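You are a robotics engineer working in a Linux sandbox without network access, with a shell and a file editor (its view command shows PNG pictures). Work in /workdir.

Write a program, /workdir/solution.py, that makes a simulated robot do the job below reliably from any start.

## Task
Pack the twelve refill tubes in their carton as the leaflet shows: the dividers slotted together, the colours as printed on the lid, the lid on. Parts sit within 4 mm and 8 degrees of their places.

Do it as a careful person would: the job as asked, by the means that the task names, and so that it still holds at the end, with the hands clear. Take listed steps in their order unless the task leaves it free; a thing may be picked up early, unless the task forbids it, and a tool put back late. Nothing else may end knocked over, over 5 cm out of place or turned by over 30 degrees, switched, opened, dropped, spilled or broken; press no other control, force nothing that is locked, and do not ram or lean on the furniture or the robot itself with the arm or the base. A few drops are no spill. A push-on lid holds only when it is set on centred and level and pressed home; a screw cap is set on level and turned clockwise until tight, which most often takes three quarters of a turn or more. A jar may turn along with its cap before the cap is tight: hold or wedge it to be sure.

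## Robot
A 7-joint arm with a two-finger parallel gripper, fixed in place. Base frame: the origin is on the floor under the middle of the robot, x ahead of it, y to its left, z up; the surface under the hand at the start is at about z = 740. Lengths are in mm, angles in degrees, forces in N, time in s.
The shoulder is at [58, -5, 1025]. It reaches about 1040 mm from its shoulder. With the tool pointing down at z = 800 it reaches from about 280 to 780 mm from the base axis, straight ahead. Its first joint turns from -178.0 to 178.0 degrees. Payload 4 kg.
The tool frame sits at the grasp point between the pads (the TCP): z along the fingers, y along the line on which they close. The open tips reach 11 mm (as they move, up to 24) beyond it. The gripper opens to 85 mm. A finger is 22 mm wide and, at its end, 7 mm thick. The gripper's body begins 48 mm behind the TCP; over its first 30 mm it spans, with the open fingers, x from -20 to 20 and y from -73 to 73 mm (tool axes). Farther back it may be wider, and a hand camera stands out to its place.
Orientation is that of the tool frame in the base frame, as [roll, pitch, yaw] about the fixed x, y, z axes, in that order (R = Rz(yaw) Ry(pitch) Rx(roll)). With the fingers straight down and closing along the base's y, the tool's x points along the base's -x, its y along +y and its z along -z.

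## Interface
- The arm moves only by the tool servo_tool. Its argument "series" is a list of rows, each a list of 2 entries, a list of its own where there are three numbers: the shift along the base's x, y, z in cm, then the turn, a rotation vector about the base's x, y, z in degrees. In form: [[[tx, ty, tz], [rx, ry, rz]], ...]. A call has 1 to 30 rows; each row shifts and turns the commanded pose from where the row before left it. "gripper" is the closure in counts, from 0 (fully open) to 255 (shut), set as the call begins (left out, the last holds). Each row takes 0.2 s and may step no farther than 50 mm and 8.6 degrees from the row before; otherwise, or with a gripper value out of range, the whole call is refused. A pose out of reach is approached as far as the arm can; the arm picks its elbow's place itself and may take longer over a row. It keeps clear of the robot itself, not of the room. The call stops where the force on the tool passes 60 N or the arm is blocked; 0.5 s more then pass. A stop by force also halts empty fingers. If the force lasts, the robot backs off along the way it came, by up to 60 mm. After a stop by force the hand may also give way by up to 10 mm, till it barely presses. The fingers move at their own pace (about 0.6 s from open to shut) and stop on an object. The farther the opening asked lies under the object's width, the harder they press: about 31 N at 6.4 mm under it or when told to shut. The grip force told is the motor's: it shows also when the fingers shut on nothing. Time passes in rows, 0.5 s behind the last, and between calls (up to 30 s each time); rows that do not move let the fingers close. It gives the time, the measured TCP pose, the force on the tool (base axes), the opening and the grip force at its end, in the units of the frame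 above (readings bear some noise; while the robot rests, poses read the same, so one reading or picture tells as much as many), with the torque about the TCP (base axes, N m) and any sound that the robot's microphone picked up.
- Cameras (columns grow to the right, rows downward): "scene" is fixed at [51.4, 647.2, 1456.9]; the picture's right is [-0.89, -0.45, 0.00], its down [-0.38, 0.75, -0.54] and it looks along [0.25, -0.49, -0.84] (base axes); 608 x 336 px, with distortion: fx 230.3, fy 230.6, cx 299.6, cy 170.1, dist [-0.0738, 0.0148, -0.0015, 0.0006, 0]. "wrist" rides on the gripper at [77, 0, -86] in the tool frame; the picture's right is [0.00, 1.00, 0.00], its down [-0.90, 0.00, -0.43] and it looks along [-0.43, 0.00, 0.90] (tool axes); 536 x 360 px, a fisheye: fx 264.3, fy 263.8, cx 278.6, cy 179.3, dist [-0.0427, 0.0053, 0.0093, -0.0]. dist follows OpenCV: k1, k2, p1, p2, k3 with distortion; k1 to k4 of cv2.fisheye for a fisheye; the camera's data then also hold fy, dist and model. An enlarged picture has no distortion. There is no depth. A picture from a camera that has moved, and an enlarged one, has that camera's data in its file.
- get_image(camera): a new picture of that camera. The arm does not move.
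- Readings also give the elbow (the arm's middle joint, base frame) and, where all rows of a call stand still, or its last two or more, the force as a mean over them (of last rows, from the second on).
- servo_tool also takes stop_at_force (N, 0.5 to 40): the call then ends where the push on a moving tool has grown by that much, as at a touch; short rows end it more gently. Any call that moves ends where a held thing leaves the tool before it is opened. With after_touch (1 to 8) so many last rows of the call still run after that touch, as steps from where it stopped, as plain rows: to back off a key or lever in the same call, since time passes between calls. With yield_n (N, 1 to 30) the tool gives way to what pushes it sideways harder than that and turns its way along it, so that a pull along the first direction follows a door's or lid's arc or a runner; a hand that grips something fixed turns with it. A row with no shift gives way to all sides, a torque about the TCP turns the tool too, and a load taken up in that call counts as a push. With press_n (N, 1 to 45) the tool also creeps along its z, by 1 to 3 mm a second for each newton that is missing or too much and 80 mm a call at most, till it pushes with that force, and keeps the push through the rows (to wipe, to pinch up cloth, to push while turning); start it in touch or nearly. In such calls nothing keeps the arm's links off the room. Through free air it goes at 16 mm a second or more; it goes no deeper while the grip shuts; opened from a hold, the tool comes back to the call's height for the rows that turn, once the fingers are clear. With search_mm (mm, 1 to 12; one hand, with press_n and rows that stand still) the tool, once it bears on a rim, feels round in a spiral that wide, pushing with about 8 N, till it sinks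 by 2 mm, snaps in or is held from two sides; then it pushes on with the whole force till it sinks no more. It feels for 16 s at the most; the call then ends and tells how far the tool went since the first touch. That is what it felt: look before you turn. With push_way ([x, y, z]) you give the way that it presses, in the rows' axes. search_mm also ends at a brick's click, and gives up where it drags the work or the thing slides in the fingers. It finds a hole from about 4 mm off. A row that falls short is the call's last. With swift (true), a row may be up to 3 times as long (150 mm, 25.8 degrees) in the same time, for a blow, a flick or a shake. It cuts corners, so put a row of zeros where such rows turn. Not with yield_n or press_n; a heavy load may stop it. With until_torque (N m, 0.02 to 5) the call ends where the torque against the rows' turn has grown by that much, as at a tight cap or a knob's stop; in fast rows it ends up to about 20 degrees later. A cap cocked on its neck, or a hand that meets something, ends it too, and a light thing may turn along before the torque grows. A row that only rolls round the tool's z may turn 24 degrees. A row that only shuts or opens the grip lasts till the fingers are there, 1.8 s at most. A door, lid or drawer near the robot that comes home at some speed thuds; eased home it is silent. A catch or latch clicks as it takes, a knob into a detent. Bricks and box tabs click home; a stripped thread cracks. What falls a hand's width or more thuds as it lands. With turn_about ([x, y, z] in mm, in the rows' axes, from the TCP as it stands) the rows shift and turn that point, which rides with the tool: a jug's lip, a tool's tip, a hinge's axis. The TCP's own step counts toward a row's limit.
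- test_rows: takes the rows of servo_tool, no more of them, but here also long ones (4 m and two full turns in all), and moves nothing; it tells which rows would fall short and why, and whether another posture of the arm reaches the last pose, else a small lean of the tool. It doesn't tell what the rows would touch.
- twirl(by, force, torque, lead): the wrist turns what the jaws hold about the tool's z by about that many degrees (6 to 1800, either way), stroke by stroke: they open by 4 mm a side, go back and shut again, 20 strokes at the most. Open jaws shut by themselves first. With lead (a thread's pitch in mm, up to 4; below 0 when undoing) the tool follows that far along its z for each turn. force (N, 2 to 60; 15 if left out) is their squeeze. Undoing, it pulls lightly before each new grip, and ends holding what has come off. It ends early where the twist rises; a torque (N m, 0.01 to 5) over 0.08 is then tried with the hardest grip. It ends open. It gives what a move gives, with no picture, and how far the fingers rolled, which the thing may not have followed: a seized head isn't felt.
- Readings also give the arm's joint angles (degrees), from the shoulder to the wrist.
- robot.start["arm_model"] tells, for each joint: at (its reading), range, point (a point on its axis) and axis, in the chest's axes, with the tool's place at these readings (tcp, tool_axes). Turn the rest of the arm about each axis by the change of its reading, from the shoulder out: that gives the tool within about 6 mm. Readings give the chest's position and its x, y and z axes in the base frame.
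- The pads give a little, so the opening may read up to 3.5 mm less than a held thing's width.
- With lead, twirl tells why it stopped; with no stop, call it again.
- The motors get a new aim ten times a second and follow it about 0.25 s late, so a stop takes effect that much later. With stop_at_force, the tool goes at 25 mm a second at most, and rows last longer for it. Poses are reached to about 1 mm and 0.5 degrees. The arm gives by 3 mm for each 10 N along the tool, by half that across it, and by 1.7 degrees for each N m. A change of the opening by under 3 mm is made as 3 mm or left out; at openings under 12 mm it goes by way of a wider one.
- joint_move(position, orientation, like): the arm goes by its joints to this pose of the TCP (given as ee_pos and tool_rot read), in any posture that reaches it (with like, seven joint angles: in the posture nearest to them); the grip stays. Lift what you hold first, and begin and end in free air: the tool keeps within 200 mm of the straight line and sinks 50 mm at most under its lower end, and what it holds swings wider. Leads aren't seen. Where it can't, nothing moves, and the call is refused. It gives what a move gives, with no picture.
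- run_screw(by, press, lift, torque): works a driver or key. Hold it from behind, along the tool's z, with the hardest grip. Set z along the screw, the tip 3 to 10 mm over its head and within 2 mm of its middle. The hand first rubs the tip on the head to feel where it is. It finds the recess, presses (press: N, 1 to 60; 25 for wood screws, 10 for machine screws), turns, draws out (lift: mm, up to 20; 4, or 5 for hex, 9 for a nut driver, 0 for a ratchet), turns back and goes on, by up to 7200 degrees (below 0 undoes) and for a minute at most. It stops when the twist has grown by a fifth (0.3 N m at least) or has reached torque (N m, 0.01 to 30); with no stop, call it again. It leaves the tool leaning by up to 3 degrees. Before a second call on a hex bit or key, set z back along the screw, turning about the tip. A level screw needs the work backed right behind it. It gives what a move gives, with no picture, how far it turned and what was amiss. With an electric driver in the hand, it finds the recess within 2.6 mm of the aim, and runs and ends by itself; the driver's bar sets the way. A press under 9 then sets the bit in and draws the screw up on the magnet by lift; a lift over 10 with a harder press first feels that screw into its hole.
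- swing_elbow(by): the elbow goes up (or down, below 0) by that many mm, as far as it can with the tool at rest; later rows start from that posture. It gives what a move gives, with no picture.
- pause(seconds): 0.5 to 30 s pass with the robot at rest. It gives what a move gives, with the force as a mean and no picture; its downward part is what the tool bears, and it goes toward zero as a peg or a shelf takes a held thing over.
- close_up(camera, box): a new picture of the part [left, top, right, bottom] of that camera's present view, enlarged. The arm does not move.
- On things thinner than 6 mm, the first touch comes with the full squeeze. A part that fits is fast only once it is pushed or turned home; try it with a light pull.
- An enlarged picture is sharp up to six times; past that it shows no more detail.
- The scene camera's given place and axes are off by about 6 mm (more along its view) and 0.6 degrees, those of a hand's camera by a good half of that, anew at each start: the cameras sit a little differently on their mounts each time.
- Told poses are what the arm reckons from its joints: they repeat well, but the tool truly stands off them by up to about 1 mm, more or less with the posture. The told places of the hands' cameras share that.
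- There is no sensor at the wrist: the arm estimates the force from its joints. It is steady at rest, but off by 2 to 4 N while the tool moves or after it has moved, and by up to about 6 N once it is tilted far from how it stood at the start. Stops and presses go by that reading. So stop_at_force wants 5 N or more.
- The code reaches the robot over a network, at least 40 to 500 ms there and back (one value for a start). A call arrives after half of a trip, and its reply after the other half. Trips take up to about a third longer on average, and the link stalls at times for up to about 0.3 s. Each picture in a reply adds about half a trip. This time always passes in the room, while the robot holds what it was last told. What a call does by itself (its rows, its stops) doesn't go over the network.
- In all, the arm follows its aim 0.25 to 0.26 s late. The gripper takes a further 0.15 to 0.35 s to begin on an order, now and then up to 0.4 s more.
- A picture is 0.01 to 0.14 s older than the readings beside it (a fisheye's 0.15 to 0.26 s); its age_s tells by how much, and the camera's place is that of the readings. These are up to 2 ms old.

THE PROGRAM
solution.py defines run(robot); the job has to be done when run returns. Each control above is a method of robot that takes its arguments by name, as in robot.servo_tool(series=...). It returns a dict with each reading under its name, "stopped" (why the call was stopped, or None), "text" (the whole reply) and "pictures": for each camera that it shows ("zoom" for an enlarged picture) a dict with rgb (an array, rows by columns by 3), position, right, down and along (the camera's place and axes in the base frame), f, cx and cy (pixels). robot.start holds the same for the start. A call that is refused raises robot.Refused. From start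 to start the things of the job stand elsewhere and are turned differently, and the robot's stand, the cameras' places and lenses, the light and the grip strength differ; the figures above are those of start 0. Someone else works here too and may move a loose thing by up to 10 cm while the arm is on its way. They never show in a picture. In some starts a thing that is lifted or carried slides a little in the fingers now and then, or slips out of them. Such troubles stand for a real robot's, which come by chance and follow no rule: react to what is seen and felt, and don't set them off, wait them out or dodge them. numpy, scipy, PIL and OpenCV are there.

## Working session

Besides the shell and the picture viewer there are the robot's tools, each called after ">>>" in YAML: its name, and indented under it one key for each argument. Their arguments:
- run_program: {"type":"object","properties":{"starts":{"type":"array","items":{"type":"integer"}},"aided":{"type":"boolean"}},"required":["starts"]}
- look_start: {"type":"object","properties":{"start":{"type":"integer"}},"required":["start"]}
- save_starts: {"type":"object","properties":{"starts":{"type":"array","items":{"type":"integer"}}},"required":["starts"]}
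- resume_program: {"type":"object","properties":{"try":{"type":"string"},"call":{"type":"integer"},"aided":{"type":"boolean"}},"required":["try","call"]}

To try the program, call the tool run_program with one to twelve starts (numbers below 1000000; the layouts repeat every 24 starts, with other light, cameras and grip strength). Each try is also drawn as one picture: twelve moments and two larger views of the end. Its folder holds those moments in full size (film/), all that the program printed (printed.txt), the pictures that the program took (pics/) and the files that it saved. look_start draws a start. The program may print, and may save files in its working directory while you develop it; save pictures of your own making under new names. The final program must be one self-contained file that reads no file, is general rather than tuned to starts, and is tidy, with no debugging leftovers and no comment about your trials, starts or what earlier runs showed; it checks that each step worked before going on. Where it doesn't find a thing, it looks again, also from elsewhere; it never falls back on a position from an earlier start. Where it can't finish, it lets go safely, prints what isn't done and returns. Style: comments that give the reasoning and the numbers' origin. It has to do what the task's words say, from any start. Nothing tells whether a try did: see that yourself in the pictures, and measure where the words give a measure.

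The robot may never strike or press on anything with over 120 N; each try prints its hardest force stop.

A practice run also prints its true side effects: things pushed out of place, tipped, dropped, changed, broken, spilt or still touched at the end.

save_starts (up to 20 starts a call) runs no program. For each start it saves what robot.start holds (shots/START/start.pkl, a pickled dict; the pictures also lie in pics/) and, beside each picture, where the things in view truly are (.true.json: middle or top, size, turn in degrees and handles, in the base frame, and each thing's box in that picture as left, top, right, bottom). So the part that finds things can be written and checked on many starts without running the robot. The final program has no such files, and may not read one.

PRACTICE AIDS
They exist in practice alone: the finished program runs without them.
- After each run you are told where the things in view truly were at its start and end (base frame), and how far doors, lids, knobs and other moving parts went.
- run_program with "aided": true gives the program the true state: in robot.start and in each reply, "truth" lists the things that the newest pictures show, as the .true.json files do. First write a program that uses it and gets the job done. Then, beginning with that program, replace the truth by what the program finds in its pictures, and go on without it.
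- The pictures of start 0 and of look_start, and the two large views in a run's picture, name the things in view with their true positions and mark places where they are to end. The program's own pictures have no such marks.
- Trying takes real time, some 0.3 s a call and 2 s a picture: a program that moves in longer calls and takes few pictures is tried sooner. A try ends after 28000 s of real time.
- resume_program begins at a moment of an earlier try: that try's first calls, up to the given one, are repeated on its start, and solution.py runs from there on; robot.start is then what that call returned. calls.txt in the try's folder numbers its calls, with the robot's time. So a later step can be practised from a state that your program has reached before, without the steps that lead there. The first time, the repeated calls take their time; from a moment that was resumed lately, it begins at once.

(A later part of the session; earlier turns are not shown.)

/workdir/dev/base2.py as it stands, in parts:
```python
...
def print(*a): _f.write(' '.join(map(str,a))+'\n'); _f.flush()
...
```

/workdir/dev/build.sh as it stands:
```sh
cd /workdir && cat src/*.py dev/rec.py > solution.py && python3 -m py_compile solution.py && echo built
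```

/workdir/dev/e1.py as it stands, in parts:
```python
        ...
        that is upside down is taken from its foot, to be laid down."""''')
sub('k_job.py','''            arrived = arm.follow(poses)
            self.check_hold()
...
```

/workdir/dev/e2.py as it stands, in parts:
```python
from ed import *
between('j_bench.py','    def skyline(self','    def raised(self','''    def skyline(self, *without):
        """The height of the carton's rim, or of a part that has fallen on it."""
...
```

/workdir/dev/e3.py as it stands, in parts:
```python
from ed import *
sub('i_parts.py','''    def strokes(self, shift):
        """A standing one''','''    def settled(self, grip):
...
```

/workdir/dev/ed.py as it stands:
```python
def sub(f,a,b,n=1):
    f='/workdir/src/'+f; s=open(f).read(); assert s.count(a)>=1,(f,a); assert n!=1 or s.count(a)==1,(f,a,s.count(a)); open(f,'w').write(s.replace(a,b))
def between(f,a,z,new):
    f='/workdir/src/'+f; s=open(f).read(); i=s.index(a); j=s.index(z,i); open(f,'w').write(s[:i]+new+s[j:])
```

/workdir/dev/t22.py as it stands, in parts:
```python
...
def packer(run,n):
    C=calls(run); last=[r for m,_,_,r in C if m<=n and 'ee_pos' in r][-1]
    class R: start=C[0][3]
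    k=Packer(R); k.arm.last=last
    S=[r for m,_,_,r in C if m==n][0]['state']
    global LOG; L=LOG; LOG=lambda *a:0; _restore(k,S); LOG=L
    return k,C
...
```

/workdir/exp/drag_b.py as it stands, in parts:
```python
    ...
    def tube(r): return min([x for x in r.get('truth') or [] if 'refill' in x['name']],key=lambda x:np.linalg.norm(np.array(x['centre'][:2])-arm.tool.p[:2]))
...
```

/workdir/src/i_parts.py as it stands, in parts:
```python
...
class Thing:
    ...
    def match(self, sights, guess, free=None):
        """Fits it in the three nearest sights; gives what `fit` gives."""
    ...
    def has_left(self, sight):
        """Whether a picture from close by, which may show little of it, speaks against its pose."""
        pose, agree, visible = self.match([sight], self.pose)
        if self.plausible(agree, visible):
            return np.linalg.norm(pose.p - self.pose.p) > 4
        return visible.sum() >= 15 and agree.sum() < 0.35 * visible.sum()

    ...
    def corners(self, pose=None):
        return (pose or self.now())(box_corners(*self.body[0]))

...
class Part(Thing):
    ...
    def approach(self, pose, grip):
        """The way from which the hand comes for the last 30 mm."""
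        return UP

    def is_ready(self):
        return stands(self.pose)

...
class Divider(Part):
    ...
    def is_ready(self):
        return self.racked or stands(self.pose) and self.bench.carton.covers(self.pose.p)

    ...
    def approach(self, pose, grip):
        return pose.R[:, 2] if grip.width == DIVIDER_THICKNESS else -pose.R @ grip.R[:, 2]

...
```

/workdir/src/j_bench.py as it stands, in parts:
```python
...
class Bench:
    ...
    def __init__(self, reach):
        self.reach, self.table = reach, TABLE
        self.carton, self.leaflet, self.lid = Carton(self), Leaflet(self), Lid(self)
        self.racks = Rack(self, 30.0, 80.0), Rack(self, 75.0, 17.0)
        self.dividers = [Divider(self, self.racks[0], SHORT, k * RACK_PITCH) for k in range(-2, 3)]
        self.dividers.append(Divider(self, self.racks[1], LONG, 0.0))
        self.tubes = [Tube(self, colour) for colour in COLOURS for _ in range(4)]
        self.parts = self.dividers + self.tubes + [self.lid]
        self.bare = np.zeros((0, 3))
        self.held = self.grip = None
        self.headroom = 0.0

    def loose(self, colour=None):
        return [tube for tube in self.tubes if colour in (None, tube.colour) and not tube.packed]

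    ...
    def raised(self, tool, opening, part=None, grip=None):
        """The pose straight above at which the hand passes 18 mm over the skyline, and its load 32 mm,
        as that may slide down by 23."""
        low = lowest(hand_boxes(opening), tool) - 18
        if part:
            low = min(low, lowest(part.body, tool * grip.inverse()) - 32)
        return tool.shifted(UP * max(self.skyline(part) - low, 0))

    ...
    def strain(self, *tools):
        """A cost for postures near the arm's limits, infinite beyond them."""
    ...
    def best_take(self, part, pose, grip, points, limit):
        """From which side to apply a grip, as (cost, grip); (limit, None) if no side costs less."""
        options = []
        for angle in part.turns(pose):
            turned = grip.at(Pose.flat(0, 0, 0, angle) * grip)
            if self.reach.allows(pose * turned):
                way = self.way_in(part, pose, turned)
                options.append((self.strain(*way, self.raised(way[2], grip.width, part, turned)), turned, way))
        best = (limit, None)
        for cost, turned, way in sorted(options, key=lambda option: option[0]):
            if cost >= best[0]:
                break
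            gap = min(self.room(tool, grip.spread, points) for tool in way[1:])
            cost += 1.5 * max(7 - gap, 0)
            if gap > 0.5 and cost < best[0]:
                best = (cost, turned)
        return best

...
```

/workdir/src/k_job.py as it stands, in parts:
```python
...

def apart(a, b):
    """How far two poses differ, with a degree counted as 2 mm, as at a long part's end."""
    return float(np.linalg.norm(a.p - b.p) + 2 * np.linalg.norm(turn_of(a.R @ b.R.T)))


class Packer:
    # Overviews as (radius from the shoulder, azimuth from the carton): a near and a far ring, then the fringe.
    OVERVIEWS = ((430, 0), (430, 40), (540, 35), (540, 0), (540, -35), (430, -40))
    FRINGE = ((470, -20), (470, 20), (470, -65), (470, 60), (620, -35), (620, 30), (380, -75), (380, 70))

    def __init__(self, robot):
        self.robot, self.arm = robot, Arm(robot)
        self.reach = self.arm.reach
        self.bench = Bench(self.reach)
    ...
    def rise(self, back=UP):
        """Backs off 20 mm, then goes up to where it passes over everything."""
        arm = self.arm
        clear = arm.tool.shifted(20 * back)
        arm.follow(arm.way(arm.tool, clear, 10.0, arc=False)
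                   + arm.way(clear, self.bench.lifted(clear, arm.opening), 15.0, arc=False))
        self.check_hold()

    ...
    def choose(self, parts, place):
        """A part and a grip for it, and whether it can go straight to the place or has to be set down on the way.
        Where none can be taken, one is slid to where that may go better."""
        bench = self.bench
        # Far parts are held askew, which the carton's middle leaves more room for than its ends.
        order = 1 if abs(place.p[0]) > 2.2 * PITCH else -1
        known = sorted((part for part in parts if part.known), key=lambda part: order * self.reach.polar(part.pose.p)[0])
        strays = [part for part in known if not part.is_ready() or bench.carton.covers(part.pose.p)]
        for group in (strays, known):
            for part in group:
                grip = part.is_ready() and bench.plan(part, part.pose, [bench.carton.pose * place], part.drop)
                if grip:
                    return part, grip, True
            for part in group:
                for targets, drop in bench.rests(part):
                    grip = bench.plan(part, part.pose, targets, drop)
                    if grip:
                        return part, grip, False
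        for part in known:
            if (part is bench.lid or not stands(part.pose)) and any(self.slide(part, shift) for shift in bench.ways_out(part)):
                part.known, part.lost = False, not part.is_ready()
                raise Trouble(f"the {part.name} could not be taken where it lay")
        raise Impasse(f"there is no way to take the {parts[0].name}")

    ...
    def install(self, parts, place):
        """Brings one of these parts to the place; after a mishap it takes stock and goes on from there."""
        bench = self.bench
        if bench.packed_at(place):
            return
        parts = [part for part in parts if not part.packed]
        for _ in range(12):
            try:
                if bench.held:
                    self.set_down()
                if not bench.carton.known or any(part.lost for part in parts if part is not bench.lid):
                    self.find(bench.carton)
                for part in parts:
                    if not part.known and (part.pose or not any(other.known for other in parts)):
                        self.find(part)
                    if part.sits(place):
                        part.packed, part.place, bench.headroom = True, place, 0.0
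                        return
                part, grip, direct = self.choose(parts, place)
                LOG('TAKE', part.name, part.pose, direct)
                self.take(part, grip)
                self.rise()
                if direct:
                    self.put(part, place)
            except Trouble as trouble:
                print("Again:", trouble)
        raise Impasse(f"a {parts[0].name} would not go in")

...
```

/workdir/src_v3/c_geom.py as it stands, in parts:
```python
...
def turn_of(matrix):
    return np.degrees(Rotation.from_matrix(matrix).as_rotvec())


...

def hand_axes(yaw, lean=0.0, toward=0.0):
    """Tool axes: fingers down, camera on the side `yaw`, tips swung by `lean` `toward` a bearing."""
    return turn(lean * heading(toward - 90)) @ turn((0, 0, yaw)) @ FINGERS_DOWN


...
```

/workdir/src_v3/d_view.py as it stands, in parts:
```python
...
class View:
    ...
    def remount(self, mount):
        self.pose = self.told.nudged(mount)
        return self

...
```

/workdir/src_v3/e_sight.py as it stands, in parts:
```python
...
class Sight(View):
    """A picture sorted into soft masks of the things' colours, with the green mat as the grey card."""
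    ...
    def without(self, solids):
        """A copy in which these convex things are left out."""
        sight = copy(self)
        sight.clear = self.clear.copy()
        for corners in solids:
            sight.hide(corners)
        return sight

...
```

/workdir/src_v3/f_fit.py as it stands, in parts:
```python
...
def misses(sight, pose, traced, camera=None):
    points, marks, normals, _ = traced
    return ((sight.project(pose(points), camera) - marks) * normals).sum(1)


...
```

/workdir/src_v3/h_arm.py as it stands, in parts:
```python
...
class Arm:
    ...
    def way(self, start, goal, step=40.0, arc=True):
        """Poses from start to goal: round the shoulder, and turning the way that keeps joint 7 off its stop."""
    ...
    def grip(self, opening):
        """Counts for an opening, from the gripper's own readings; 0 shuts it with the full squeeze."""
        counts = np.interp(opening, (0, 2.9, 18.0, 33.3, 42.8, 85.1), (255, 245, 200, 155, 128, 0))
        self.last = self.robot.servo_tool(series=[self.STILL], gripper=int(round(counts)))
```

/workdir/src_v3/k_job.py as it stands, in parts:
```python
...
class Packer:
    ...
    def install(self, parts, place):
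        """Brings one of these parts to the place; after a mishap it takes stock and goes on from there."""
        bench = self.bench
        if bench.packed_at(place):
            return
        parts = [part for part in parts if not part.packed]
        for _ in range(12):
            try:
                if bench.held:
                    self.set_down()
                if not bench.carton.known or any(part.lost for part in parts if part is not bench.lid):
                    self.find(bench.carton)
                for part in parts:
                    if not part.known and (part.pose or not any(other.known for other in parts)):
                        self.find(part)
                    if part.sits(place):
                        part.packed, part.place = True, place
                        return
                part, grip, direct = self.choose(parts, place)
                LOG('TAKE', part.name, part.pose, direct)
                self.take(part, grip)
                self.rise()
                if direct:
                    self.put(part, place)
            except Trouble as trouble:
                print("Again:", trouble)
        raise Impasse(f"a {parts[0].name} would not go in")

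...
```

```bash
cd /workdir; n=$(grep -n 'TAKE blue tube P\[\[254.6 465.8 756.1' runs/036_start8/log.txt | cut -d: -f1); sed -n "$((n-1)),$((n+22))p" runs/036_start8/log.txt | cut -c1-230; n=$(grep -n 'TAKE blue tube P\[\[255.2' runs/036_start8/log.txt | cut -d: -f1); sed -n "$((n-1)),$((n+18))p" runs/036_start8/log.txt | cut -c1-200
```

```text
plan blue tube P[[254.6 465.8 756.1]|[106.5 -36.1 105.1]] 10.9 [  0. -60.   0.] [15.12 -0.    8.73]
TAKE blue tube P[[254.6 465.8 756.1]|[106.5 -36.1 105.1]] False
  #67 servo 1 grip=112 t638 241.5 437.9 925.2 | -179 0 147 F 0 0 0 w 47.9 g0 q 56 30 -17 90 10 60 70 
  #68 servo 30  t644 261.7 460.7 861.5 | 180 30 -37 F 0 -1 3 w 47.9 g0 q 56 39 13 95 -47 59 -53 
  #69 servo 1  t645 261.6 461.0 862.1 | -179 30 -37 F 0 -2 3 w 47.9 g0 q 56 39 13 95 -47 59 -53 
  #70 get_image wrist
  fit blue tube [0.01 0.73 0.98] [-0.54  0.    0.01] [ 5 17 11] [19 17 14] True
  fit yellow tube [ 4.29 -1.93  0.  ] [0. 0. 0.] [22  0  8] [22  0 11] True
  #71 servo 2  t647 262.0 459.3 861.8 | -179 30 -37 F 0 0 2 w 47.9 g0 q 56 39 13 96 -47 59 -53 
  #72 servo 25 stop=8 t653 261.8 459.1 770.1 | -179 30 -37 F 0 0 2 w 47.6 g0 q 54 49 10 98 -53 50 -43 
  #73 get_image wrist
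  fit blue tube [0. 0. 0.] [ 0. -0. -0.] [0 0 0] [20 14 11] False
  #74 servo 9  t656 261.5 458.9 853.5 | -179 30 -37 F -2 0 0 w 47.9 g0 q 56 40 13 96 -47 58 -52 
PRINT Again: the blue tube was not between the fingers
  #75 servo 23  t661 425.4 402.5 1061.3 | -179 -35 47 F 0 0 2 w 47.9 g0 q 58 10 12 103 -5 31 5 
  #76 get_image wrist
search carton P[[407.3 493.7 740.9]|[  0.   0. 135.]] 0.66
  fit carton [-0.77  0.33  0.  ] [ 0.   0.  -0.1] [43 30 15 24] [43 30 15 24] True
  #77 servo 7  t665 280.5 385.2 1037.3 | 179 -13 60 F 2 1 2 w 47.9 g0 q 65 9 6 99 -1 57 1 
  #78 get_image wrist
  #79 servo 5  t667 180.0 427.7 1036.8 | 179 -14 74 F 2 -1 0 w 47.9 g0 q 76 9 2 99 0 56 0 
  #80 get_image wrist
  fit blue tube [-2.32  0.58  0.  ] [0. 0. 0.] [37 35 28] [37 36 28] True
  fit blue tube [-0.75  1.57  0.  ] [0. 0. 0.] [15  6 18] [42 30 28] False
plan blue tube P[[255.2 465.1 757. ]|[ 96.  -33.  112.3]] 6.2 [-0. 50.  0.] [13.38  0.   -0.78]
TAKE blue tube P[[255.2 465.1 757. ]|[ 96.  -33.  112.3]] False
  #144 servo 7  t821 252.9 466.2 862.3 | -179 -31 141 F 2 1 2 w 47.9 g0 q 20 50 -48 94 5 45 81 
  #145 swing 0 by=300 t823 252.5 466.3 862.6 | -179 -31 141 F 1 0 1 w 47.9 g0 q 37 40 -17 95 -27 48 109 out of reach, approached as far as the arm can: row 1
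  #146 get_image wrist
  fit blue tube [-0.09  0.03  0.58] [ 0.02 -0.    0.  ] [11 17 14] [17 17 14] True
  #147 servo 2  t824 253.8 467.0 862.5 | 179 -31 142 F 1 0 1 w 47.9 g0 q 37 40 -17 95 -26 48 109 
  #148 servo 25 stop=8 t830 253.9 466.5 769.3 | -179 -31 142 F 0 -2 1 w 47.9 g0 q 37 51 -18 97 -28 38 116 
  #149 get_image wrist
  fit blue tube [-0.05 -0.07  0.3 ] [ 0.84 -0.    0.13] [ 0 11  7] [ 0 17  9] True
  #150 servo 1 grip=255 t832 254.0 466.5 769.6 | -179 -31 142 F 0 -2 1 w 29.9 g27 q 37 51 -18 97 -28 38 116 
  #151 servo 10  t835 253.9 466.3 875.9 | -179 -31 142 F 1 -1 0 w 29.9 g27 q 38 39 -16 94 -26 51 108 
SET DOWN blue tube P[[430.6 167.  770.9]|[  0.   0. -30.]] 0.00
  #152 servo 30  t842 433.4 204.4 878.0 | -179 39 -7 F 0 0 0 w 29.9 g27 q 33 54 33 71 -33 101 -3 
  #153 servo 6  t844 441.4 161.2 872.6 | -179 49 -29 F 0 0 1 w 29.6 g27 q 20 57 33 75 -43 105 -9 
  #154 get_image wrist
  fit blue tube [-4.61 13.04  0.  ] [0. 0. 0.] [14 17 13] [19 17 14] True
  fit yellow tube [ 0.3  -2.92  0.  ] [0. 0. 0.] [17  1 13] [20  3 13] True
  #155 servo 2  t845 440.8 160.0 872.7 | -179 49 -29 F 0 0 1 w 29.6 g27 q 20 57 33 75 -42 105 -9 
  #156 servo 27 stop=8 t852 440.9 160.2 773.2 | -179 50 -29 F 2 -1 2 w 29.6 g27 q 19 67 31 75 -46 98 -5 stopped in row 27: the force on the tool changed by as much as was asked; the commanded pose now
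```

```bash
cd /workdir/dev; cat show2.py | head -30; python3 show2.py 036_start8:70,73,146,149; cat ../src/e_sight.py ../src/d_view.py
```

```text
from show import *
# show2.py RUN:n,n RUN:n ...
ims=[]
for a in sys.argv[1:]:
    r,ns=a.split(':'); D=S_(r)
    ims+=[lab(D[int(n)]) for n in ns.split(',')]
sheet(ims,cols=3 if len(ims)!=4 else 2)


def ramp(x, low, high):
    return np.clip((x - low) / (high - low), 0, 1).astype(np.float32)


def sample(field, pixels):
    pixels = np.asarray(pixels, np.float32)
    if not pixels.size:
        return np.zeros(pixels.shape[:-1])
    flat = pixels.reshape(-1, pixels.shape[-2], 2)
    return cv2.remap(field, flat, None, cv2.INTER_LINEAR).reshape(pixels.shape[:-1])


class Sight(View):
    """A picture sorted into soft masks of the things' colours, with the green mat as the grey card."""

    def __init__(self, picture, tool=None, opening=None, mat=None):
        super().__init__(picture, tool, opening)
        hue, saturation, value = np.moveaxis(cv2.cvtColor(self.rgb, cv2.COLOR_RGB2HSV), -1, 0)
        green = (hue > 38) & (hue < 100) & (saturation > 28) & (saturation < 160) & (value > 55)
        self.mat = np.median(self.rgb[green], 0) if green.sum() > 2000 else MAT if mat is None else mat
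        r, g, b = np.moveaxis((self.rgb * (MAT / self.mat)).astype(np.float32), -1, 0)
        total = r + g + b + 12
        warm, sunny = (r - g) / total, (g - b) / total
        self.fields = {
            "light": r,
            "red": ramp(warm - 1.2 * np.maximum(sunny - 0.03, 0), 0.06, 0.22),
            "blue": ramp(-sunny, 0.04, 0.16),
            "yellow": ramp(sunny - np.maximum(warm - 0.08, 0), 0.12, 0.22),
            "card": ramp(warm, 0.0, 0.04) * ramp(warm, 0.22, 0.17) * ramp(sunny, 0.02, 0.05) * ramp(sunny, 0.19, 0.15),
            "mat": ramp(warm, -0.02, -0.05) * ramp(sunny, -0.03, 0.0) * ramp(sunny, 0.15, 0.1),
            "white": ramp(np.minimum(np.minimum(r, g), b), 140, 170) * ramp(np.abs(warm) + np.abs(sunny), 0.08, 0.05)}
        # A blurred colour reaches far into a dark ground; weighted by its brightness, it ends at the true edge.
        self.fields.update({"lit " + name: self.fields[name] * np.maximum(r, b) / 100 for name in COLOURS})
        self.fields["dot"] = np.maximum.reduce([self.fields[name] for name in COLOURS])
        self.fields["face"] = self.fields["card"] * ramp(r, 120, 160)
        self.fields["base"] = ramp(np.minimum(np.minimum(r, g), b), 90, 130) * (1 - self.fields["mat"] - self.fields["dot"]).clip(0)
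        self.clear = np.ones((self.height, self.width), np.float32)
        if tool is not None:
            # The fisheye's picture is a disc, black from 1.07 focal lengths out.
            rows, columns = np.indices(self.clear.shape)
            self.clear[np.hypot(columns - self.centre[0], rows - self.centre[1]) > 1.07 * self.focal[0]] = 0
            for low, high in hand_boxes(opening)[:9]:
                self.hide(tool(box_corners(low - 1.5, high + 1.5)))

    def hide(self, points):
        """Leaves out the part of the picture that a convex thing covers; its edges bend in a fisheye."""
        share = np.linspace(0, 1, 7)[:, None, None, None]
        pixels = self.project(points[:, None] * share + points * (1 - share)).reshape(-1, 2)
        cv2.fillConvexPoly(self.clear, cv2.convexHull(pixels.round().astype(np.int32)), 0)

    def without(self, solids):
        """A copy in which these convex things are left out."""
        sight = copy(self)
        sight.clear = self.clear.copy()
        for corners in solids:
            sight.hide(corners)
        return sight

    def sees(self, points):
        return sample(self.clear, self.project(np.atleast_2d(points))) > 0.99

# ---------------------------------------------------------------- pictures

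class View:
    """One picture with its lens and its place. `mount` corrects the told place of the camera."""

    def __init__(self, picture, tool=None, opening=None):
        self.rgb = np.asarray(picture["rgb"])
        self.height, self.width = self.rgb.shape[:2]
        self.focal = np.array([picture["f"], picture.get("fy", picture["f"])])
        self.centre = np.array([picture["cx"], picture["cy"]])
        self.fisheye = picture.get("model") == "fisheye"
        self.dist = np.append(picture.get("dist", []), np.zeros(5))
        axes = np.column_stack([picture["right"], picture["down"], picture["along"]])
        # The hand camera's place is reckoned from the TCP, so that what is seen and what is moved to agree.
        self.told = Pose(picture["position"] if tool is None else tool(CAMERA), Rotation.from_matrix(axes).as_matrix())
        self.pose = self.told
        self.tool, self.opening = tool, opening

    def remount(self, mount):
        self.pose = self.told.nudged(mount)
        return self

    def _fish(self, t):
        k = self.dist
        return 1 + t ** 2 * (k[0] + t ** 2 * (k[1] + t ** 2 * (k[2] + t ** 2 * k[3])))

    def _bend(self, a, b):
        k = self.dist
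        r2 = np.minimum(a * a + b * b, 4.0)
        g = 1 + r2 * (k[0] + r2 * (k[1] + r2 * k[4]))
        return (a * g + 2 * k[2] * a * b + k[3] * (r2 + 2 * a * a),
                b * g + 2 * k[3] * a * b + k[2] * (r2 + 2 * b * b))

    def project(self, points, pose=None):
        x, y, z = np.moveaxis((pose or self.pose).local(points), -1, 0)
        if self.fisheye:
            r = np.maximum(np.hypot(x, y), 1e-9)
            t = np.minimum(np.arctan2(r, z), 1.5)
            scale = t * self._fish(t) / r
            a, b = x * scale, y * scale
        else:
            z = np.maximum(z, 1.0)
            a, b = self._bend(x / z, y / z)
        return np.stack([a, b], -1) * self.focal + self.centre

    def rays(self, pixels):
        a, b = np.moveaxis((np.asarray(pixels, float) - self.centre) / self.focal, -1, 0)
        if self.fisheye:
            t = seen = np.maximum(np.hypot(a, b), 1e-9)
            for _ in range(6):
                t = seen / self._fish(t)
            d = [a / seen * np.sin(t), b / seen * np.sin(t), np.cos(t)]
        else:
            x, y = a, b
            for _ in range(8):
                bent = self._bend(x, y)
                x, y = x + a - bent[0], y + b - bent[1]
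            d = [x, y, np.ones_like(x)]
        return unit(np.stack(d, -1)) @ self.pose.R.T

    def on_level(self, pixels, z):
        """Where the rays of these pixels meet the level plane at height z."""
        d = self.rays(pixels)
        return self.pose.p + d * ((z - self.pose.p[2]) / np.minimum(d[..., 2], -0.02))[..., None]
```

View /workdir/tmp/a.png

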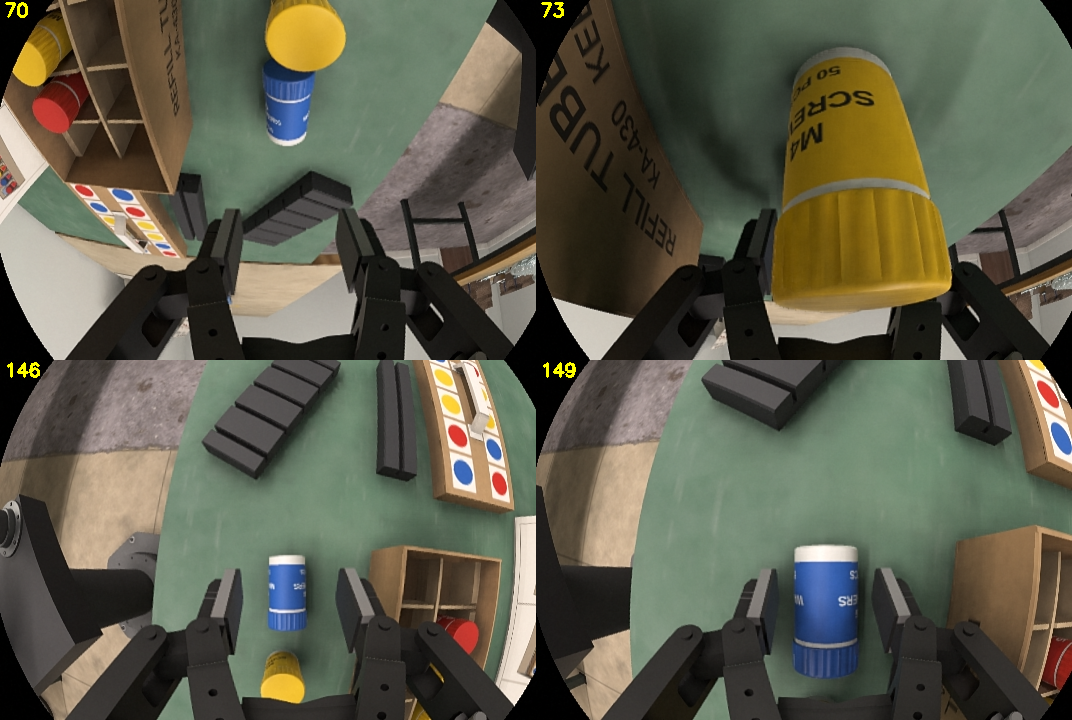

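```bash
cd /workdir/dev; cat > e4.py <<'EOF'
from ed import *
sub('i_parts.py','''        pose, agree, visible = self.match([sight], self.pose)
        if self.plausible''','''        far = np.linalg.norm(self.pose.p - sight.pose.p)
        before = [tube.corners() for tube in self.bench.loose() if tube.known and np.linalg.norm(tube.pose.p - sight.pose.p) < far]
        pose, agree, visible = self.match([sight.without(before)], self.pose)
        if self.plausible''')
between('k_job.py','def apart(a, b):','class Packer:','')
sub('c_geom.py','''def hand_axes(''','''def apart(a, b):
    """How far two poses differ, with a degree counted as 2 mm, as at a long part's end."""
    return float(np.linalg.norm(a.p - b.p) + 2 * np.linalg.norm(turn_of(a.R @ b.R.T)))


def hand_axes(''')
sub('j_bench.py','''        self.headroom = 0.0
''','''        self.headroom, self.misses = 0.0, []    # what mishaps with the present part have taught
''')
sub('j_bench.py','''                options.append((self.strain(*way, self.raised(way[2], grip.width, part, turned)), turned, way))''',
'''                cost = self.strain(*way, self.raised(way[2], grip.width, part, turned))
                options.append((cost + 8 * sum(apart(way[2], miss) < 50 for miss in self.misses), turned, way))''')
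sub('k_job.py','''        part.known, part.lost = False, not part.is_ready()
        self.rise(part.approach(part.pose, grip))''','''        bench.misses.append(tool)
        part.known, part.lost = False, not part.is_ready()
        self.rise(part.approach(part.pose, grip))''')
sub('k_job.py','''                        part.packed, part.place, bench.headroom = True, place, 0.0
''','''                        part.packed, part.place = True, place
                        bench.headroom, bench.misses = 0.0, []
''')
EOF
python3 e4.py; cat > t41.py <<'EOF'
from t22 import *
for n in (73,149):
    k,C=packer('036_start8',n); b=k.bench
    P=[r for m,_,_,r in C if m==n][0]['pictures']['wrist']
    s=Sight(P,k.arm.tool,k.arm.opening,k.mat).remount(k.mount)
    part=[t for t in b.loose('blue') if t.pose.tilt>45][0]
    print(part.has_left(s))
EOF
python3 t41.py; cat ../src/f_fit.py ../src/g_things.py
```

```text
  fit blue tube [0. 0. 0.] [ 0. -0. -0.] [0 0 0] [0 0 0] False
False
  fit blue tube [-0.05 -0.07  0.3 ] [ 0.84 -0.    0.13] [ 0 11  7] [ 0 17  9] True
False


# ---------------------------------------------------------------- coarse search and fine fit

class Plan:
    """A square of the table seen from straight above, pieced together from sights."""

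    def __init__(self, centre, half, step=2.0):
        self.step = step
        ticks = np.arange(-half, half + step, step)
        self.xy = np.stack(np.meshgrid(ticks, ticks), -1) + np.asarray(centre)[:2]

    def pixels(self, sight, z):
        return sight.project(np.dstack([self.xy, np.full(self.xy.shape[:2], z)]))

    def layer(self, sights, z, read, unseen=0.0):
        """The mean over the sights of read(sight, pixels) on the level z; near sights count more."""
        total, weight = np.full(self.xy.shape[:2], 1e-3 * unseen), 1e-3
        for sight in sights:
            pixels = self.pixels(sight, z)
            share = sample(sight.clear, pixels) / (1 + ((self.xy - sight.pose.p[:2]) ** 2).sum(-1) / 250 ** 2) ** 2
            total, weight = total + share * read(sight, pixels), weight + share
        return (total / weight).astype(np.float32)

    def colour(self, sights, z, name, unseen=0.0):
        return self.layer(sights, z, lambda sight, pixels: sample(sight.fields[name], pixels), unseen)

    def cut_edges(self, sights, z):
        """Card's cut edges face the light: brown lines under 10 mm wide, brighter than both sides."""
        def read(sight, pixels):
            line = cv2.morphologyEx(sample(sight.fields["light"], pixels), cv2.MORPH_TOPHAT, np.ones((5, 5)))
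            return ramp(line, 4, 30) * sample(sight.fields["card"], pixels)
        return cv2.GaussianBlur(cv2.dilate(self.layer(sights, z, read), np.ones((3, 3))), (0, 0), 1.0)

    def covers(self, point, margin=25):
        return bool((self.xy[0, 0] + margin < point[:2]).all() and (point[:2] < self.xy[-1, -1] - margin).all())

    def within(self, pose, half_length, half_width):
        local = (self.xy - pose.p[:2]) @ pose.R[:2, :2]
        return (np.abs(local) < (half_length, half_width)).all(-1)

    def mean_under(self, layer, points, yaw):
        """For every place, the layer's mean under the points when they are put there, turned by yaw."""
        cells = np.round(points[:, :2] @ turn((0, 0, yaw))[:2, :2].T / self.step).astype(int)
        half = np.abs(cells).max()
        kernel = np.zeros((2 * half + 1, 2 * half + 1), np.float32)
        np.add.at(kernel, (cells[:, 1] + half, cells[:, 0] + half), 1 / len(points))
        return cv2.filter2D(layer, -1, kernel, borderType=cv2.BORDER_CONSTANT)

    def best(self, score, yaws, z):
        """The flat pose with the highest score(yaw), and that score."""
        found = []
        for yaw in yaws:
            scores = score(yaw)
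            at = np.unravel_index(scores.argmax(), scores.shape)
            found.append((Pose.flat(*self.xy[at], z, yaw), float(scores[at])))
        return max(found, key=lambda f: f[1])


class Edges:
    """Points on a thing's edges, in its own frame: `along` the edge, `out` across it, and the half
    width of a bright line there (0 for a step that falls outward)."""

    def __init__(self, field, points, along, out, half=0.0):
        self.field, self.points = field, np.asarray(points, float)
        self.along, self.out = (np.broadcast_to(np.asarray(v, float), self.points.shape) for v in (along, out))
        self.half = half

    def trace(self, sight, pose, span):
        """Looks `span` pixels to both sides of each visible point. Gives the points that show an edge,
        its pixels and normals, and how many points are visible."""
        at = sight.project(pose(self.points))
        seen = sample(sight.clear, at) > 0.99
        if not seen.any():
            return np.zeros((0, 3)), np.zeros((0, 2)), np.zeros((0, 2)), 0
        points, at = self.points[seen], at[seen]
        tangent = unit(sight.project(pose(points + self.along[seen])) - at)
        normal = tangent[:, ::-1] * (1, -1)
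        scale = ((sight.project(pose(points + self.out[seen])) - at) * normal).sum(1)
        normal *= np.where(scale < 0, -1, 1)[:, None]
        width = self.half * np.abs(scale)[:, None]
        steps = np.arange(-span, span + 0.01, 0.2)

        def read(name, offset):
            middle = at[:, None] + normal[:, None] * (steps + offset)[..., None]
            return sum(sample(sight.fields[name], middle + k * tangent[:, None]) for k in (-0.7, 0.0, 0.7)) / 3

        response = read(self.field, width - 0.7) - read(self.field, width + 0.7)
        if self.half:
            # Against white paper the line's outer side is a step up instead.
            response = np.maximum(response, -response * read("white", width + 2))
            rise = read(self.field, 0.7 - width) - read(self.field, -0.7 - width)
            response = (response + rise - 0.5 * np.abs(response - rise)) / 2
        response = ndimage.gaussian_filter1d(response, 1.5, axis=1)
        peak = np.clip(response.argmax(1), 1, len(steps) - 2)
        before, top, after = (response[np.arange(len(peak)), peak + k] for k in (-1, 0, 1))
        ok = (top > (6 if self.field == "light" else 0.15)) & (top >= np.maximum(before, after))
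        marks = at + normal * (steps[peak] + 0.1 * (after - before) / np.maximum(2 * top - before - after, 1e-6))[:, None]
        ok[ok] = sample(sight.clear, marks[ok]) > 0.99
        return points[ok], marks[ok], normal[ok], len(points)


FLAT, UPRIGHT, SHIFT, FREE = [0, 1, 5], [0, 1], [0, 1, 2], [0, 1, 2, 3, 4, 5]


def six_of(values, free):
    six = np.zeros(6)
    six[free] = values
    return six


def misses(sight, pose, traced, camera=None):
    points, marks, normals, _ = traced
    return ((sight.project(pose(points), camera) - marks) * normals).sum(1)


def softened(errors, scale):
    """Residuals whose squares sum to the Cauchy loss, so that a stray mark counts for little."""
    return scale * np.sign(errors) * np.sqrt(np.log1p((errors / scale) ** 2))


def fit(sights, outline, pose, free=FLAT, spans=(6, 3, 2)):
    """Moves the pose till the edges that outline(sight, pose) lists lie on those in the pictures.
    Gives the pose and, for each kind of edge, how many points agree and how many are visible."""
    for span in spans:
        traces = [[(sight, edges.trace(sight, pose, span)) for edges in outline(sight, pose)] for sight in sights]

        def residuals(values):
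            moved = pose.moved(six_of(values, free))
            errors = np.concatenate([misses(sight, moved, traced) for row in traces for sight, traced in row])
            # The pull toward the guess keeps it from drifting along edges that do not fix it.
            return np.append(softened(errors, span / 4), values / 4)
        values = least_squares(residuals, np.zeros(len(free))).x
        pose = pose.moved(six_of(values, free))
    agree = np.array([[(np.abs(misses(sight, pose, traced)) < 1).sum() for sight, traced in row] for row in traces])
    visible = np.array([[traced[3] for _, traced in row] for row in traces])
    return pose, agree.sum(0), visible.sum(0)


def hunt(sights, probes, flat, heights):
    """The pose of a thing that may lie anyhow, and a score up to 1. Each probe is (field, points, weight):
    the thing's points that should show that field, or not, if the weight is below 0. Trial poses, the
    orientation `flat` turned and tipped at random, are strewn on the first field and bred."""
    random = np.random.default_rng(0)

    def score(places, axes):
        total = np.zeros(len(places))
        for (field, points, weight), sight in product(probes, sights):
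            pixels = sight.project(places[:, None] + points @ axes.transpose(0, 2, 1))
            total += weight * ((2 * sample(sight.fields[field], pixels) - 1) * sample(sight.clear, pixels)).mean(1)
        return total / len(sights) / sum(abs(weight) for _, _, weight in probes)

    def jolted(axes, by):
        return Rotation.from_rotvec(np.radians(by)).as_matrix() @ axes

    seeds = []
    for sight in sights:
        pixels = np.argwhere(sight.fields[probes[0][0]] * sight.clear > 0.6)[:, ::-1]
        if len(pixels):
            seeds.append(sight.on_level(random.choice(pixels, 6000), random.uniform(*heights, 6000)))
    if not seeds:
        return Pose(), 0.0
    places = np.vstack(seeds)
    count, middle = len(places), probes[0][1].mean(0)
    axes = jolted(flat, random.uniform(0, 360, (count, 1)) * UP)
    axes = jolted(axes, random.normal(0, 25, (count, 3)) * random.integers(0, 2, (count, 1)))
    places -= axes @ middle
    # Each of the best climbs on its own, so that a good start is not crowded out by a lucky one.
    best = np.argsort(-score(places, axes))[:120]
    places, axes = places[best], axes[best]
    for size in np.geomspace(6, 0.4, 28):
        jolts = random.normal(0, size, (len(places), 24, 6)) * (np.arange(24) > 0)[:, None]
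        tried_axes = jolted(np.repeat(axes, 24, 0), 1.5 * jolts[..., 3:].reshape(-1, 3))
        tried = ((places + axes @ middle)[:, None] + jolts[..., :3]).reshape(-1, 3) - tried_axes @ middle
        scores = score(tried, tried_axes).reshape(-1, 24)
        keep = np.argsort(-scores.max(1))[:max(8, int(0.9 * len(places)))]
        best = 24 * keep + scores.argmax(1)[keep]
        places, axes = tried[best], tried_axes[best]
    return Pose(places[0], axes[0]), float(scores.max())


# ---------------------------------------------------------------- the things
# The carton's frame is on the table under its middle; a divider's and a lid's in the middle of the top;
# a tube's in its centre. x runs along the length, z is up.

def line(start, end, step=4.0):
    start, end = np.array(start, float), np.array(end, float)
    return np.linspace(start, end, int(np.linalg.norm(end - start) / step) + 1)


def sheet_of(half_length, half_width, z=0.0, step=6.0):
    return np.vstack([line((-half_length, v, z), (half_length, v, z), step)
                      for v in np.linspace(-half_width, half_width, int(2 * half_width / step) + 1)])


def carton_outline(sight=None, pose=None):
    (u, v), z = RIM, CARTON[2]
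    return ([Edges("light", line((5 - u, s * v, z), (u - 5, s * v, z), 6), (1, 0, 0), (0, s, 0), 1.1) for s in (-1, 1)]
            + [Edges("light", line((s * u, 4 - v, z), (s * u, v - 4, z)), (0, 1, 0), (s, 0, 0), 1.1) for s in (-1, 1)])


def search_carton(sights, plan, table):
    z = table + CARTON[2]
    edges = plan.cut_edges(sights, z)
    filled = 1 - np.maximum(plan.colour(sights, z, "mat", 0.3), plan.colour(sights, z, "white"))
    near_mat = cv2.dilate(plan.colour(sights, table, "mat", 0.3), np.ones((15, 15)))
    walls = [e.points for e in carton_outline()]
    sides, ends, inside = np.vstack(walls[:2]), np.vstack(walls[2:]), sheet_of(*RIM - 6)
    around = np.vstack(walls) * (1.2, 1.5, 0)
    return plan.best(lambda yaw: (plan.mean_under(edges, sides, yaw) + plan.mean_under(edges, ends, yaw)) / 2
                     * plan.mean_under(filled, inside, yaw) ** 3 * plan.mean_under(near_mat, around, yaw),
                     np.arange(0, 180, 2.5), table)


def calibrate(sights, carton):
    """The wrist camera's true seat on its mount, and the carton's pose and so the table's height, from
    the rim in all sights: views from opposite sides tell a camera's error from the carton's place."""
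    mount = np.zeros(6)
    for span in (8, 5, 3, 2):
        traces = [(sight, edges.trace(sight.remount(mount), carton, span))
                  for sight in sights for edges in carton_outline()]

        def residuals(x):
            moved = carton.nudged(six_of(x[6:], [0, 1, 2, 5]))
            return np.concatenate([misses(sight, moved, traced, sight.told.nudged(x[:6])) for sight, traced in traces]
                                  + [x[:3] / 20, x[3:6] / 2, x[6:] / 50])
        x = least_squares(residuals, np.append(mount, np.zeros(4)), loss="cauchy", f_scale=span / 5).x
        mount, carton = x[:6], carton.nudged(six_of(x[6:], [0, 1, 2, 5]))
    return mount, carton


def divider_outline(half_length):
    """Of a standing one: the top edge as a bright line, in two halves, and its two ends."""
    return ([Edges("light", line((s * 8, 0, 0), (s * (half_length - 3), 0, 0), 3), (1, 0, 0), (0, 1, 0), 1.5)
             for s in (-1, 1)]
            + [Edges("light", line((s * half_length, -0.4, 0), (s * half_length, 0.4, 0), 0.2), (0, 1, 0), (s, 0, 0))
               for s in (-1, 1)])


def face_outline(half_length, pose):
    """Of a fallen one: the border of its upper face."""
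    x, y, z = half_length, np.sign(pose.R[2, 1]) * DIVIDER_THICKNESS / 2, -DIVIDER_HEIGHT
    return ([Edges("light", line((4 - x, y, at), (x - 4, y, at)), (1, 0, 0), (0, 0, s)) for at, s in ((0, 1), (z, -1))]
            + [Edges("light", line((s * x, y, -4), (s * x, y, z + 6), 3), UP, (s, 0, 0)) for s in (-1, 1)])


def search_dividers(sights, plan, table, half_length, offsets, yaws, others):
    """A rack with dividers at these offsets across it, away from the other things' (pose, half sizes)."""
    z = table + RACKED
    edges = plan.cut_edges(sights, z)
    dark = plan.layer(sights, table + 15, lambda sight, pixels: ramp(sample(sight.fields["light"], pixels), 75, 55))
    mat = plan.colour(sights, z, "mat", 0.5)
    for pose, half in others:
        edges[plan.within(pose, half[0] + 8, half[1] + 8)] = 0
    tops = np.vstack([line((-half_length, v, 0), (half_length, v, 0), 2) for v in offsets])
    beyond = np.vstack([line((s * (half_length + 5), v, 0), (s * (half_length + 25), v, 0), 2)
                        for v in offsets for s in (-1, 1)])
    rack = np.vstack([sheet_of(half_length / 2, 14) + (0, v, 0) for v in offsets])
    return plan.best(lambda yaw: (plan.mean_under(edges, tops, yaw) - 0.3 * plan.mean_under(edges, beyond, yaw))
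                     * ramp(plan.mean_under(dark, rack, yaw), -0.1, 0.2)
                     * ramp(plan.mean_under(mat, beyond, yaw), -0.2, 0.4), yaws, z)


def ring(radius, count):
    angles = np.linspace(0, 2 * np.pi, count, endpoint=False)
    return radius * np.column_stack([np.cos(angles), np.sin(angles), np.zeros(count)])


def lid_dots():
    return np.array([((i - 2.5) * PITCH, side * DOT_ROW, 0) for side in (1, -1) for i in range(6)])


def lid_outline(sight, pose):
    """The printed dots, against the white squares they sit on, but for what the handle hides or is seen too flat."""
    eye, out, edges = pose.local(sight.pose.p), ring(1, 12), []
    for dot in lid_dots():
        rays = unit(eye - dot - DOT_RADIUS * out)
        passed = dot + DOT_RADIUS * out + rays / np.maximum(rays[:, 2:], 0.01) * np.linspace(0, BAR[2], 8)[:, None, None]
        shown = out[(rays[:, 2] > 0.35) & ~(np.abs(passed[..., :2]) < BAR[:2] + 3).all(-1).any(0)]
        edges.append(Edges("dot", dot + DOT_RADIUS * shown, np.cross(UP, shown), shown))
    return edges


def search_lid(sights, plan, z, yaws):
    dotted, white = plan.colour(sights, z, "dot"), plan.colour(sights, z, "white")
    dots = np.vstack([dot + ring(7, 6) for dot in lid_dots()])
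    corners = np.vstack([dot + ring(22, 8)[1::2] for dot in lid_dots()])
    return plan.best(lambda yaw: plan.mean_under(dotted, dots, yaw) * ramp(plan.mean_under(white, corners, yaw), 0, 0.6),
                     yaws, z)


def read_lid(sights, lid):
    """The colour of each dot, in the order of lid_dots; None unless there are four of each."""
    colours = []
    for dot in lid_dots():
        spots = lid(dot + ring(7, 8))
        colours.append(max(COLOURS, key=lambda name: sum(
            (sample(s.fields[name], s.project(spots)) * s.sees(spots)).sum() for s in sights)))
    return colours if all(colours.count(name) == 4 for name in COLOURS) else None


def tube_outline(colour, sight, pose):
    """The coloured silhouette: the outer arcs of the cap's top and the label's foot, and the two sides."""
    eye, out, top = pose.local(sight.pose.p), ring(1, 36), TUBE_HEIGHT / 2
    edges = []
    for radius, z, end in ((TUBE_RADIUS, top - 0.5, 1), (BODY_RADIUS, LABEL - top, -1)):
        arc = out[(out @ eye > radius) != (end * (eye[2] - z) > 0)]
        edges.append(Edges("lit " + colour, radius * arc + UP * z, np.cross(UP, arc), arc))
    away = np.hypot(*eye[:2])
    side = np.degrees(np.arccos(min(TUBE_RADIUS / away, 1)))
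    levels = [(TUBE_RADIUS, z) for z in (26, 22, 18)] + [(BODY_RADIUS, z) for z in (2, -4, -10, -16)]
    spots = [(r * heading(bearing(eye) + s * side), z) for s in (-1, 1) for r, z in levels if away > 40]
    points = np.array([p + UP * z for p, z in spots]).reshape(-1, 3)
    return edges + [Edges("lit " + colour, points, UP, unit(points * (1, 1, 0)))]


def search_tubes(sights, plan, table, colour):
    """Places where a standing tube's colour fills its section at every height, best first."""
    disc = np.vstack([ring(r, 12) for r in (5, 9, 13)])
    levels = [plan.mean_under(plan.colour(sights, table + z, colour), disc, 0) for z in (12, 35, TUBE_HEIGHT)]
    score = np.minimum.reduce(levels) + 0.2 * levels[-1]
    peaks = np.argwhere((score == ndimage.maximum_filter(score, int(28 / plan.step))) & (score > 0.7))
    return [Pose((*plan.xy[i, j], table + TUBE_HEIGHT / 2)) for i, j in sorted(peaks, key=lambda at: -score[tuple(at)])]


def search_leaflet(sights, plan, table, facing):
    """The foot of the white sheet: x along it, y away from the robot."""
    white = plan.colour(sights, table, "white")
    half = LEAFLET[0]
    paper, before = sheet_of(half, 6) + (0, 12, 0), sheet_of(half, 6) - (0, 12, 0)
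    beside = np.vstack([sheet_of(12, 6) + (s * (half + 20), 6, 0) for s in (-1, 1)])
    return plan.best(lambda yaw: plan.mean_under(white, paper, yaw) - plan.mean_under(white, before, yaw)
                     - 0.5 * plan.mean_under(white, beside, yaw), facing - 90 + np.arange(-70, 70, 2.0), table)
```

```bash
cd /workdir; sh dev/build.sh
```

```text
built
```

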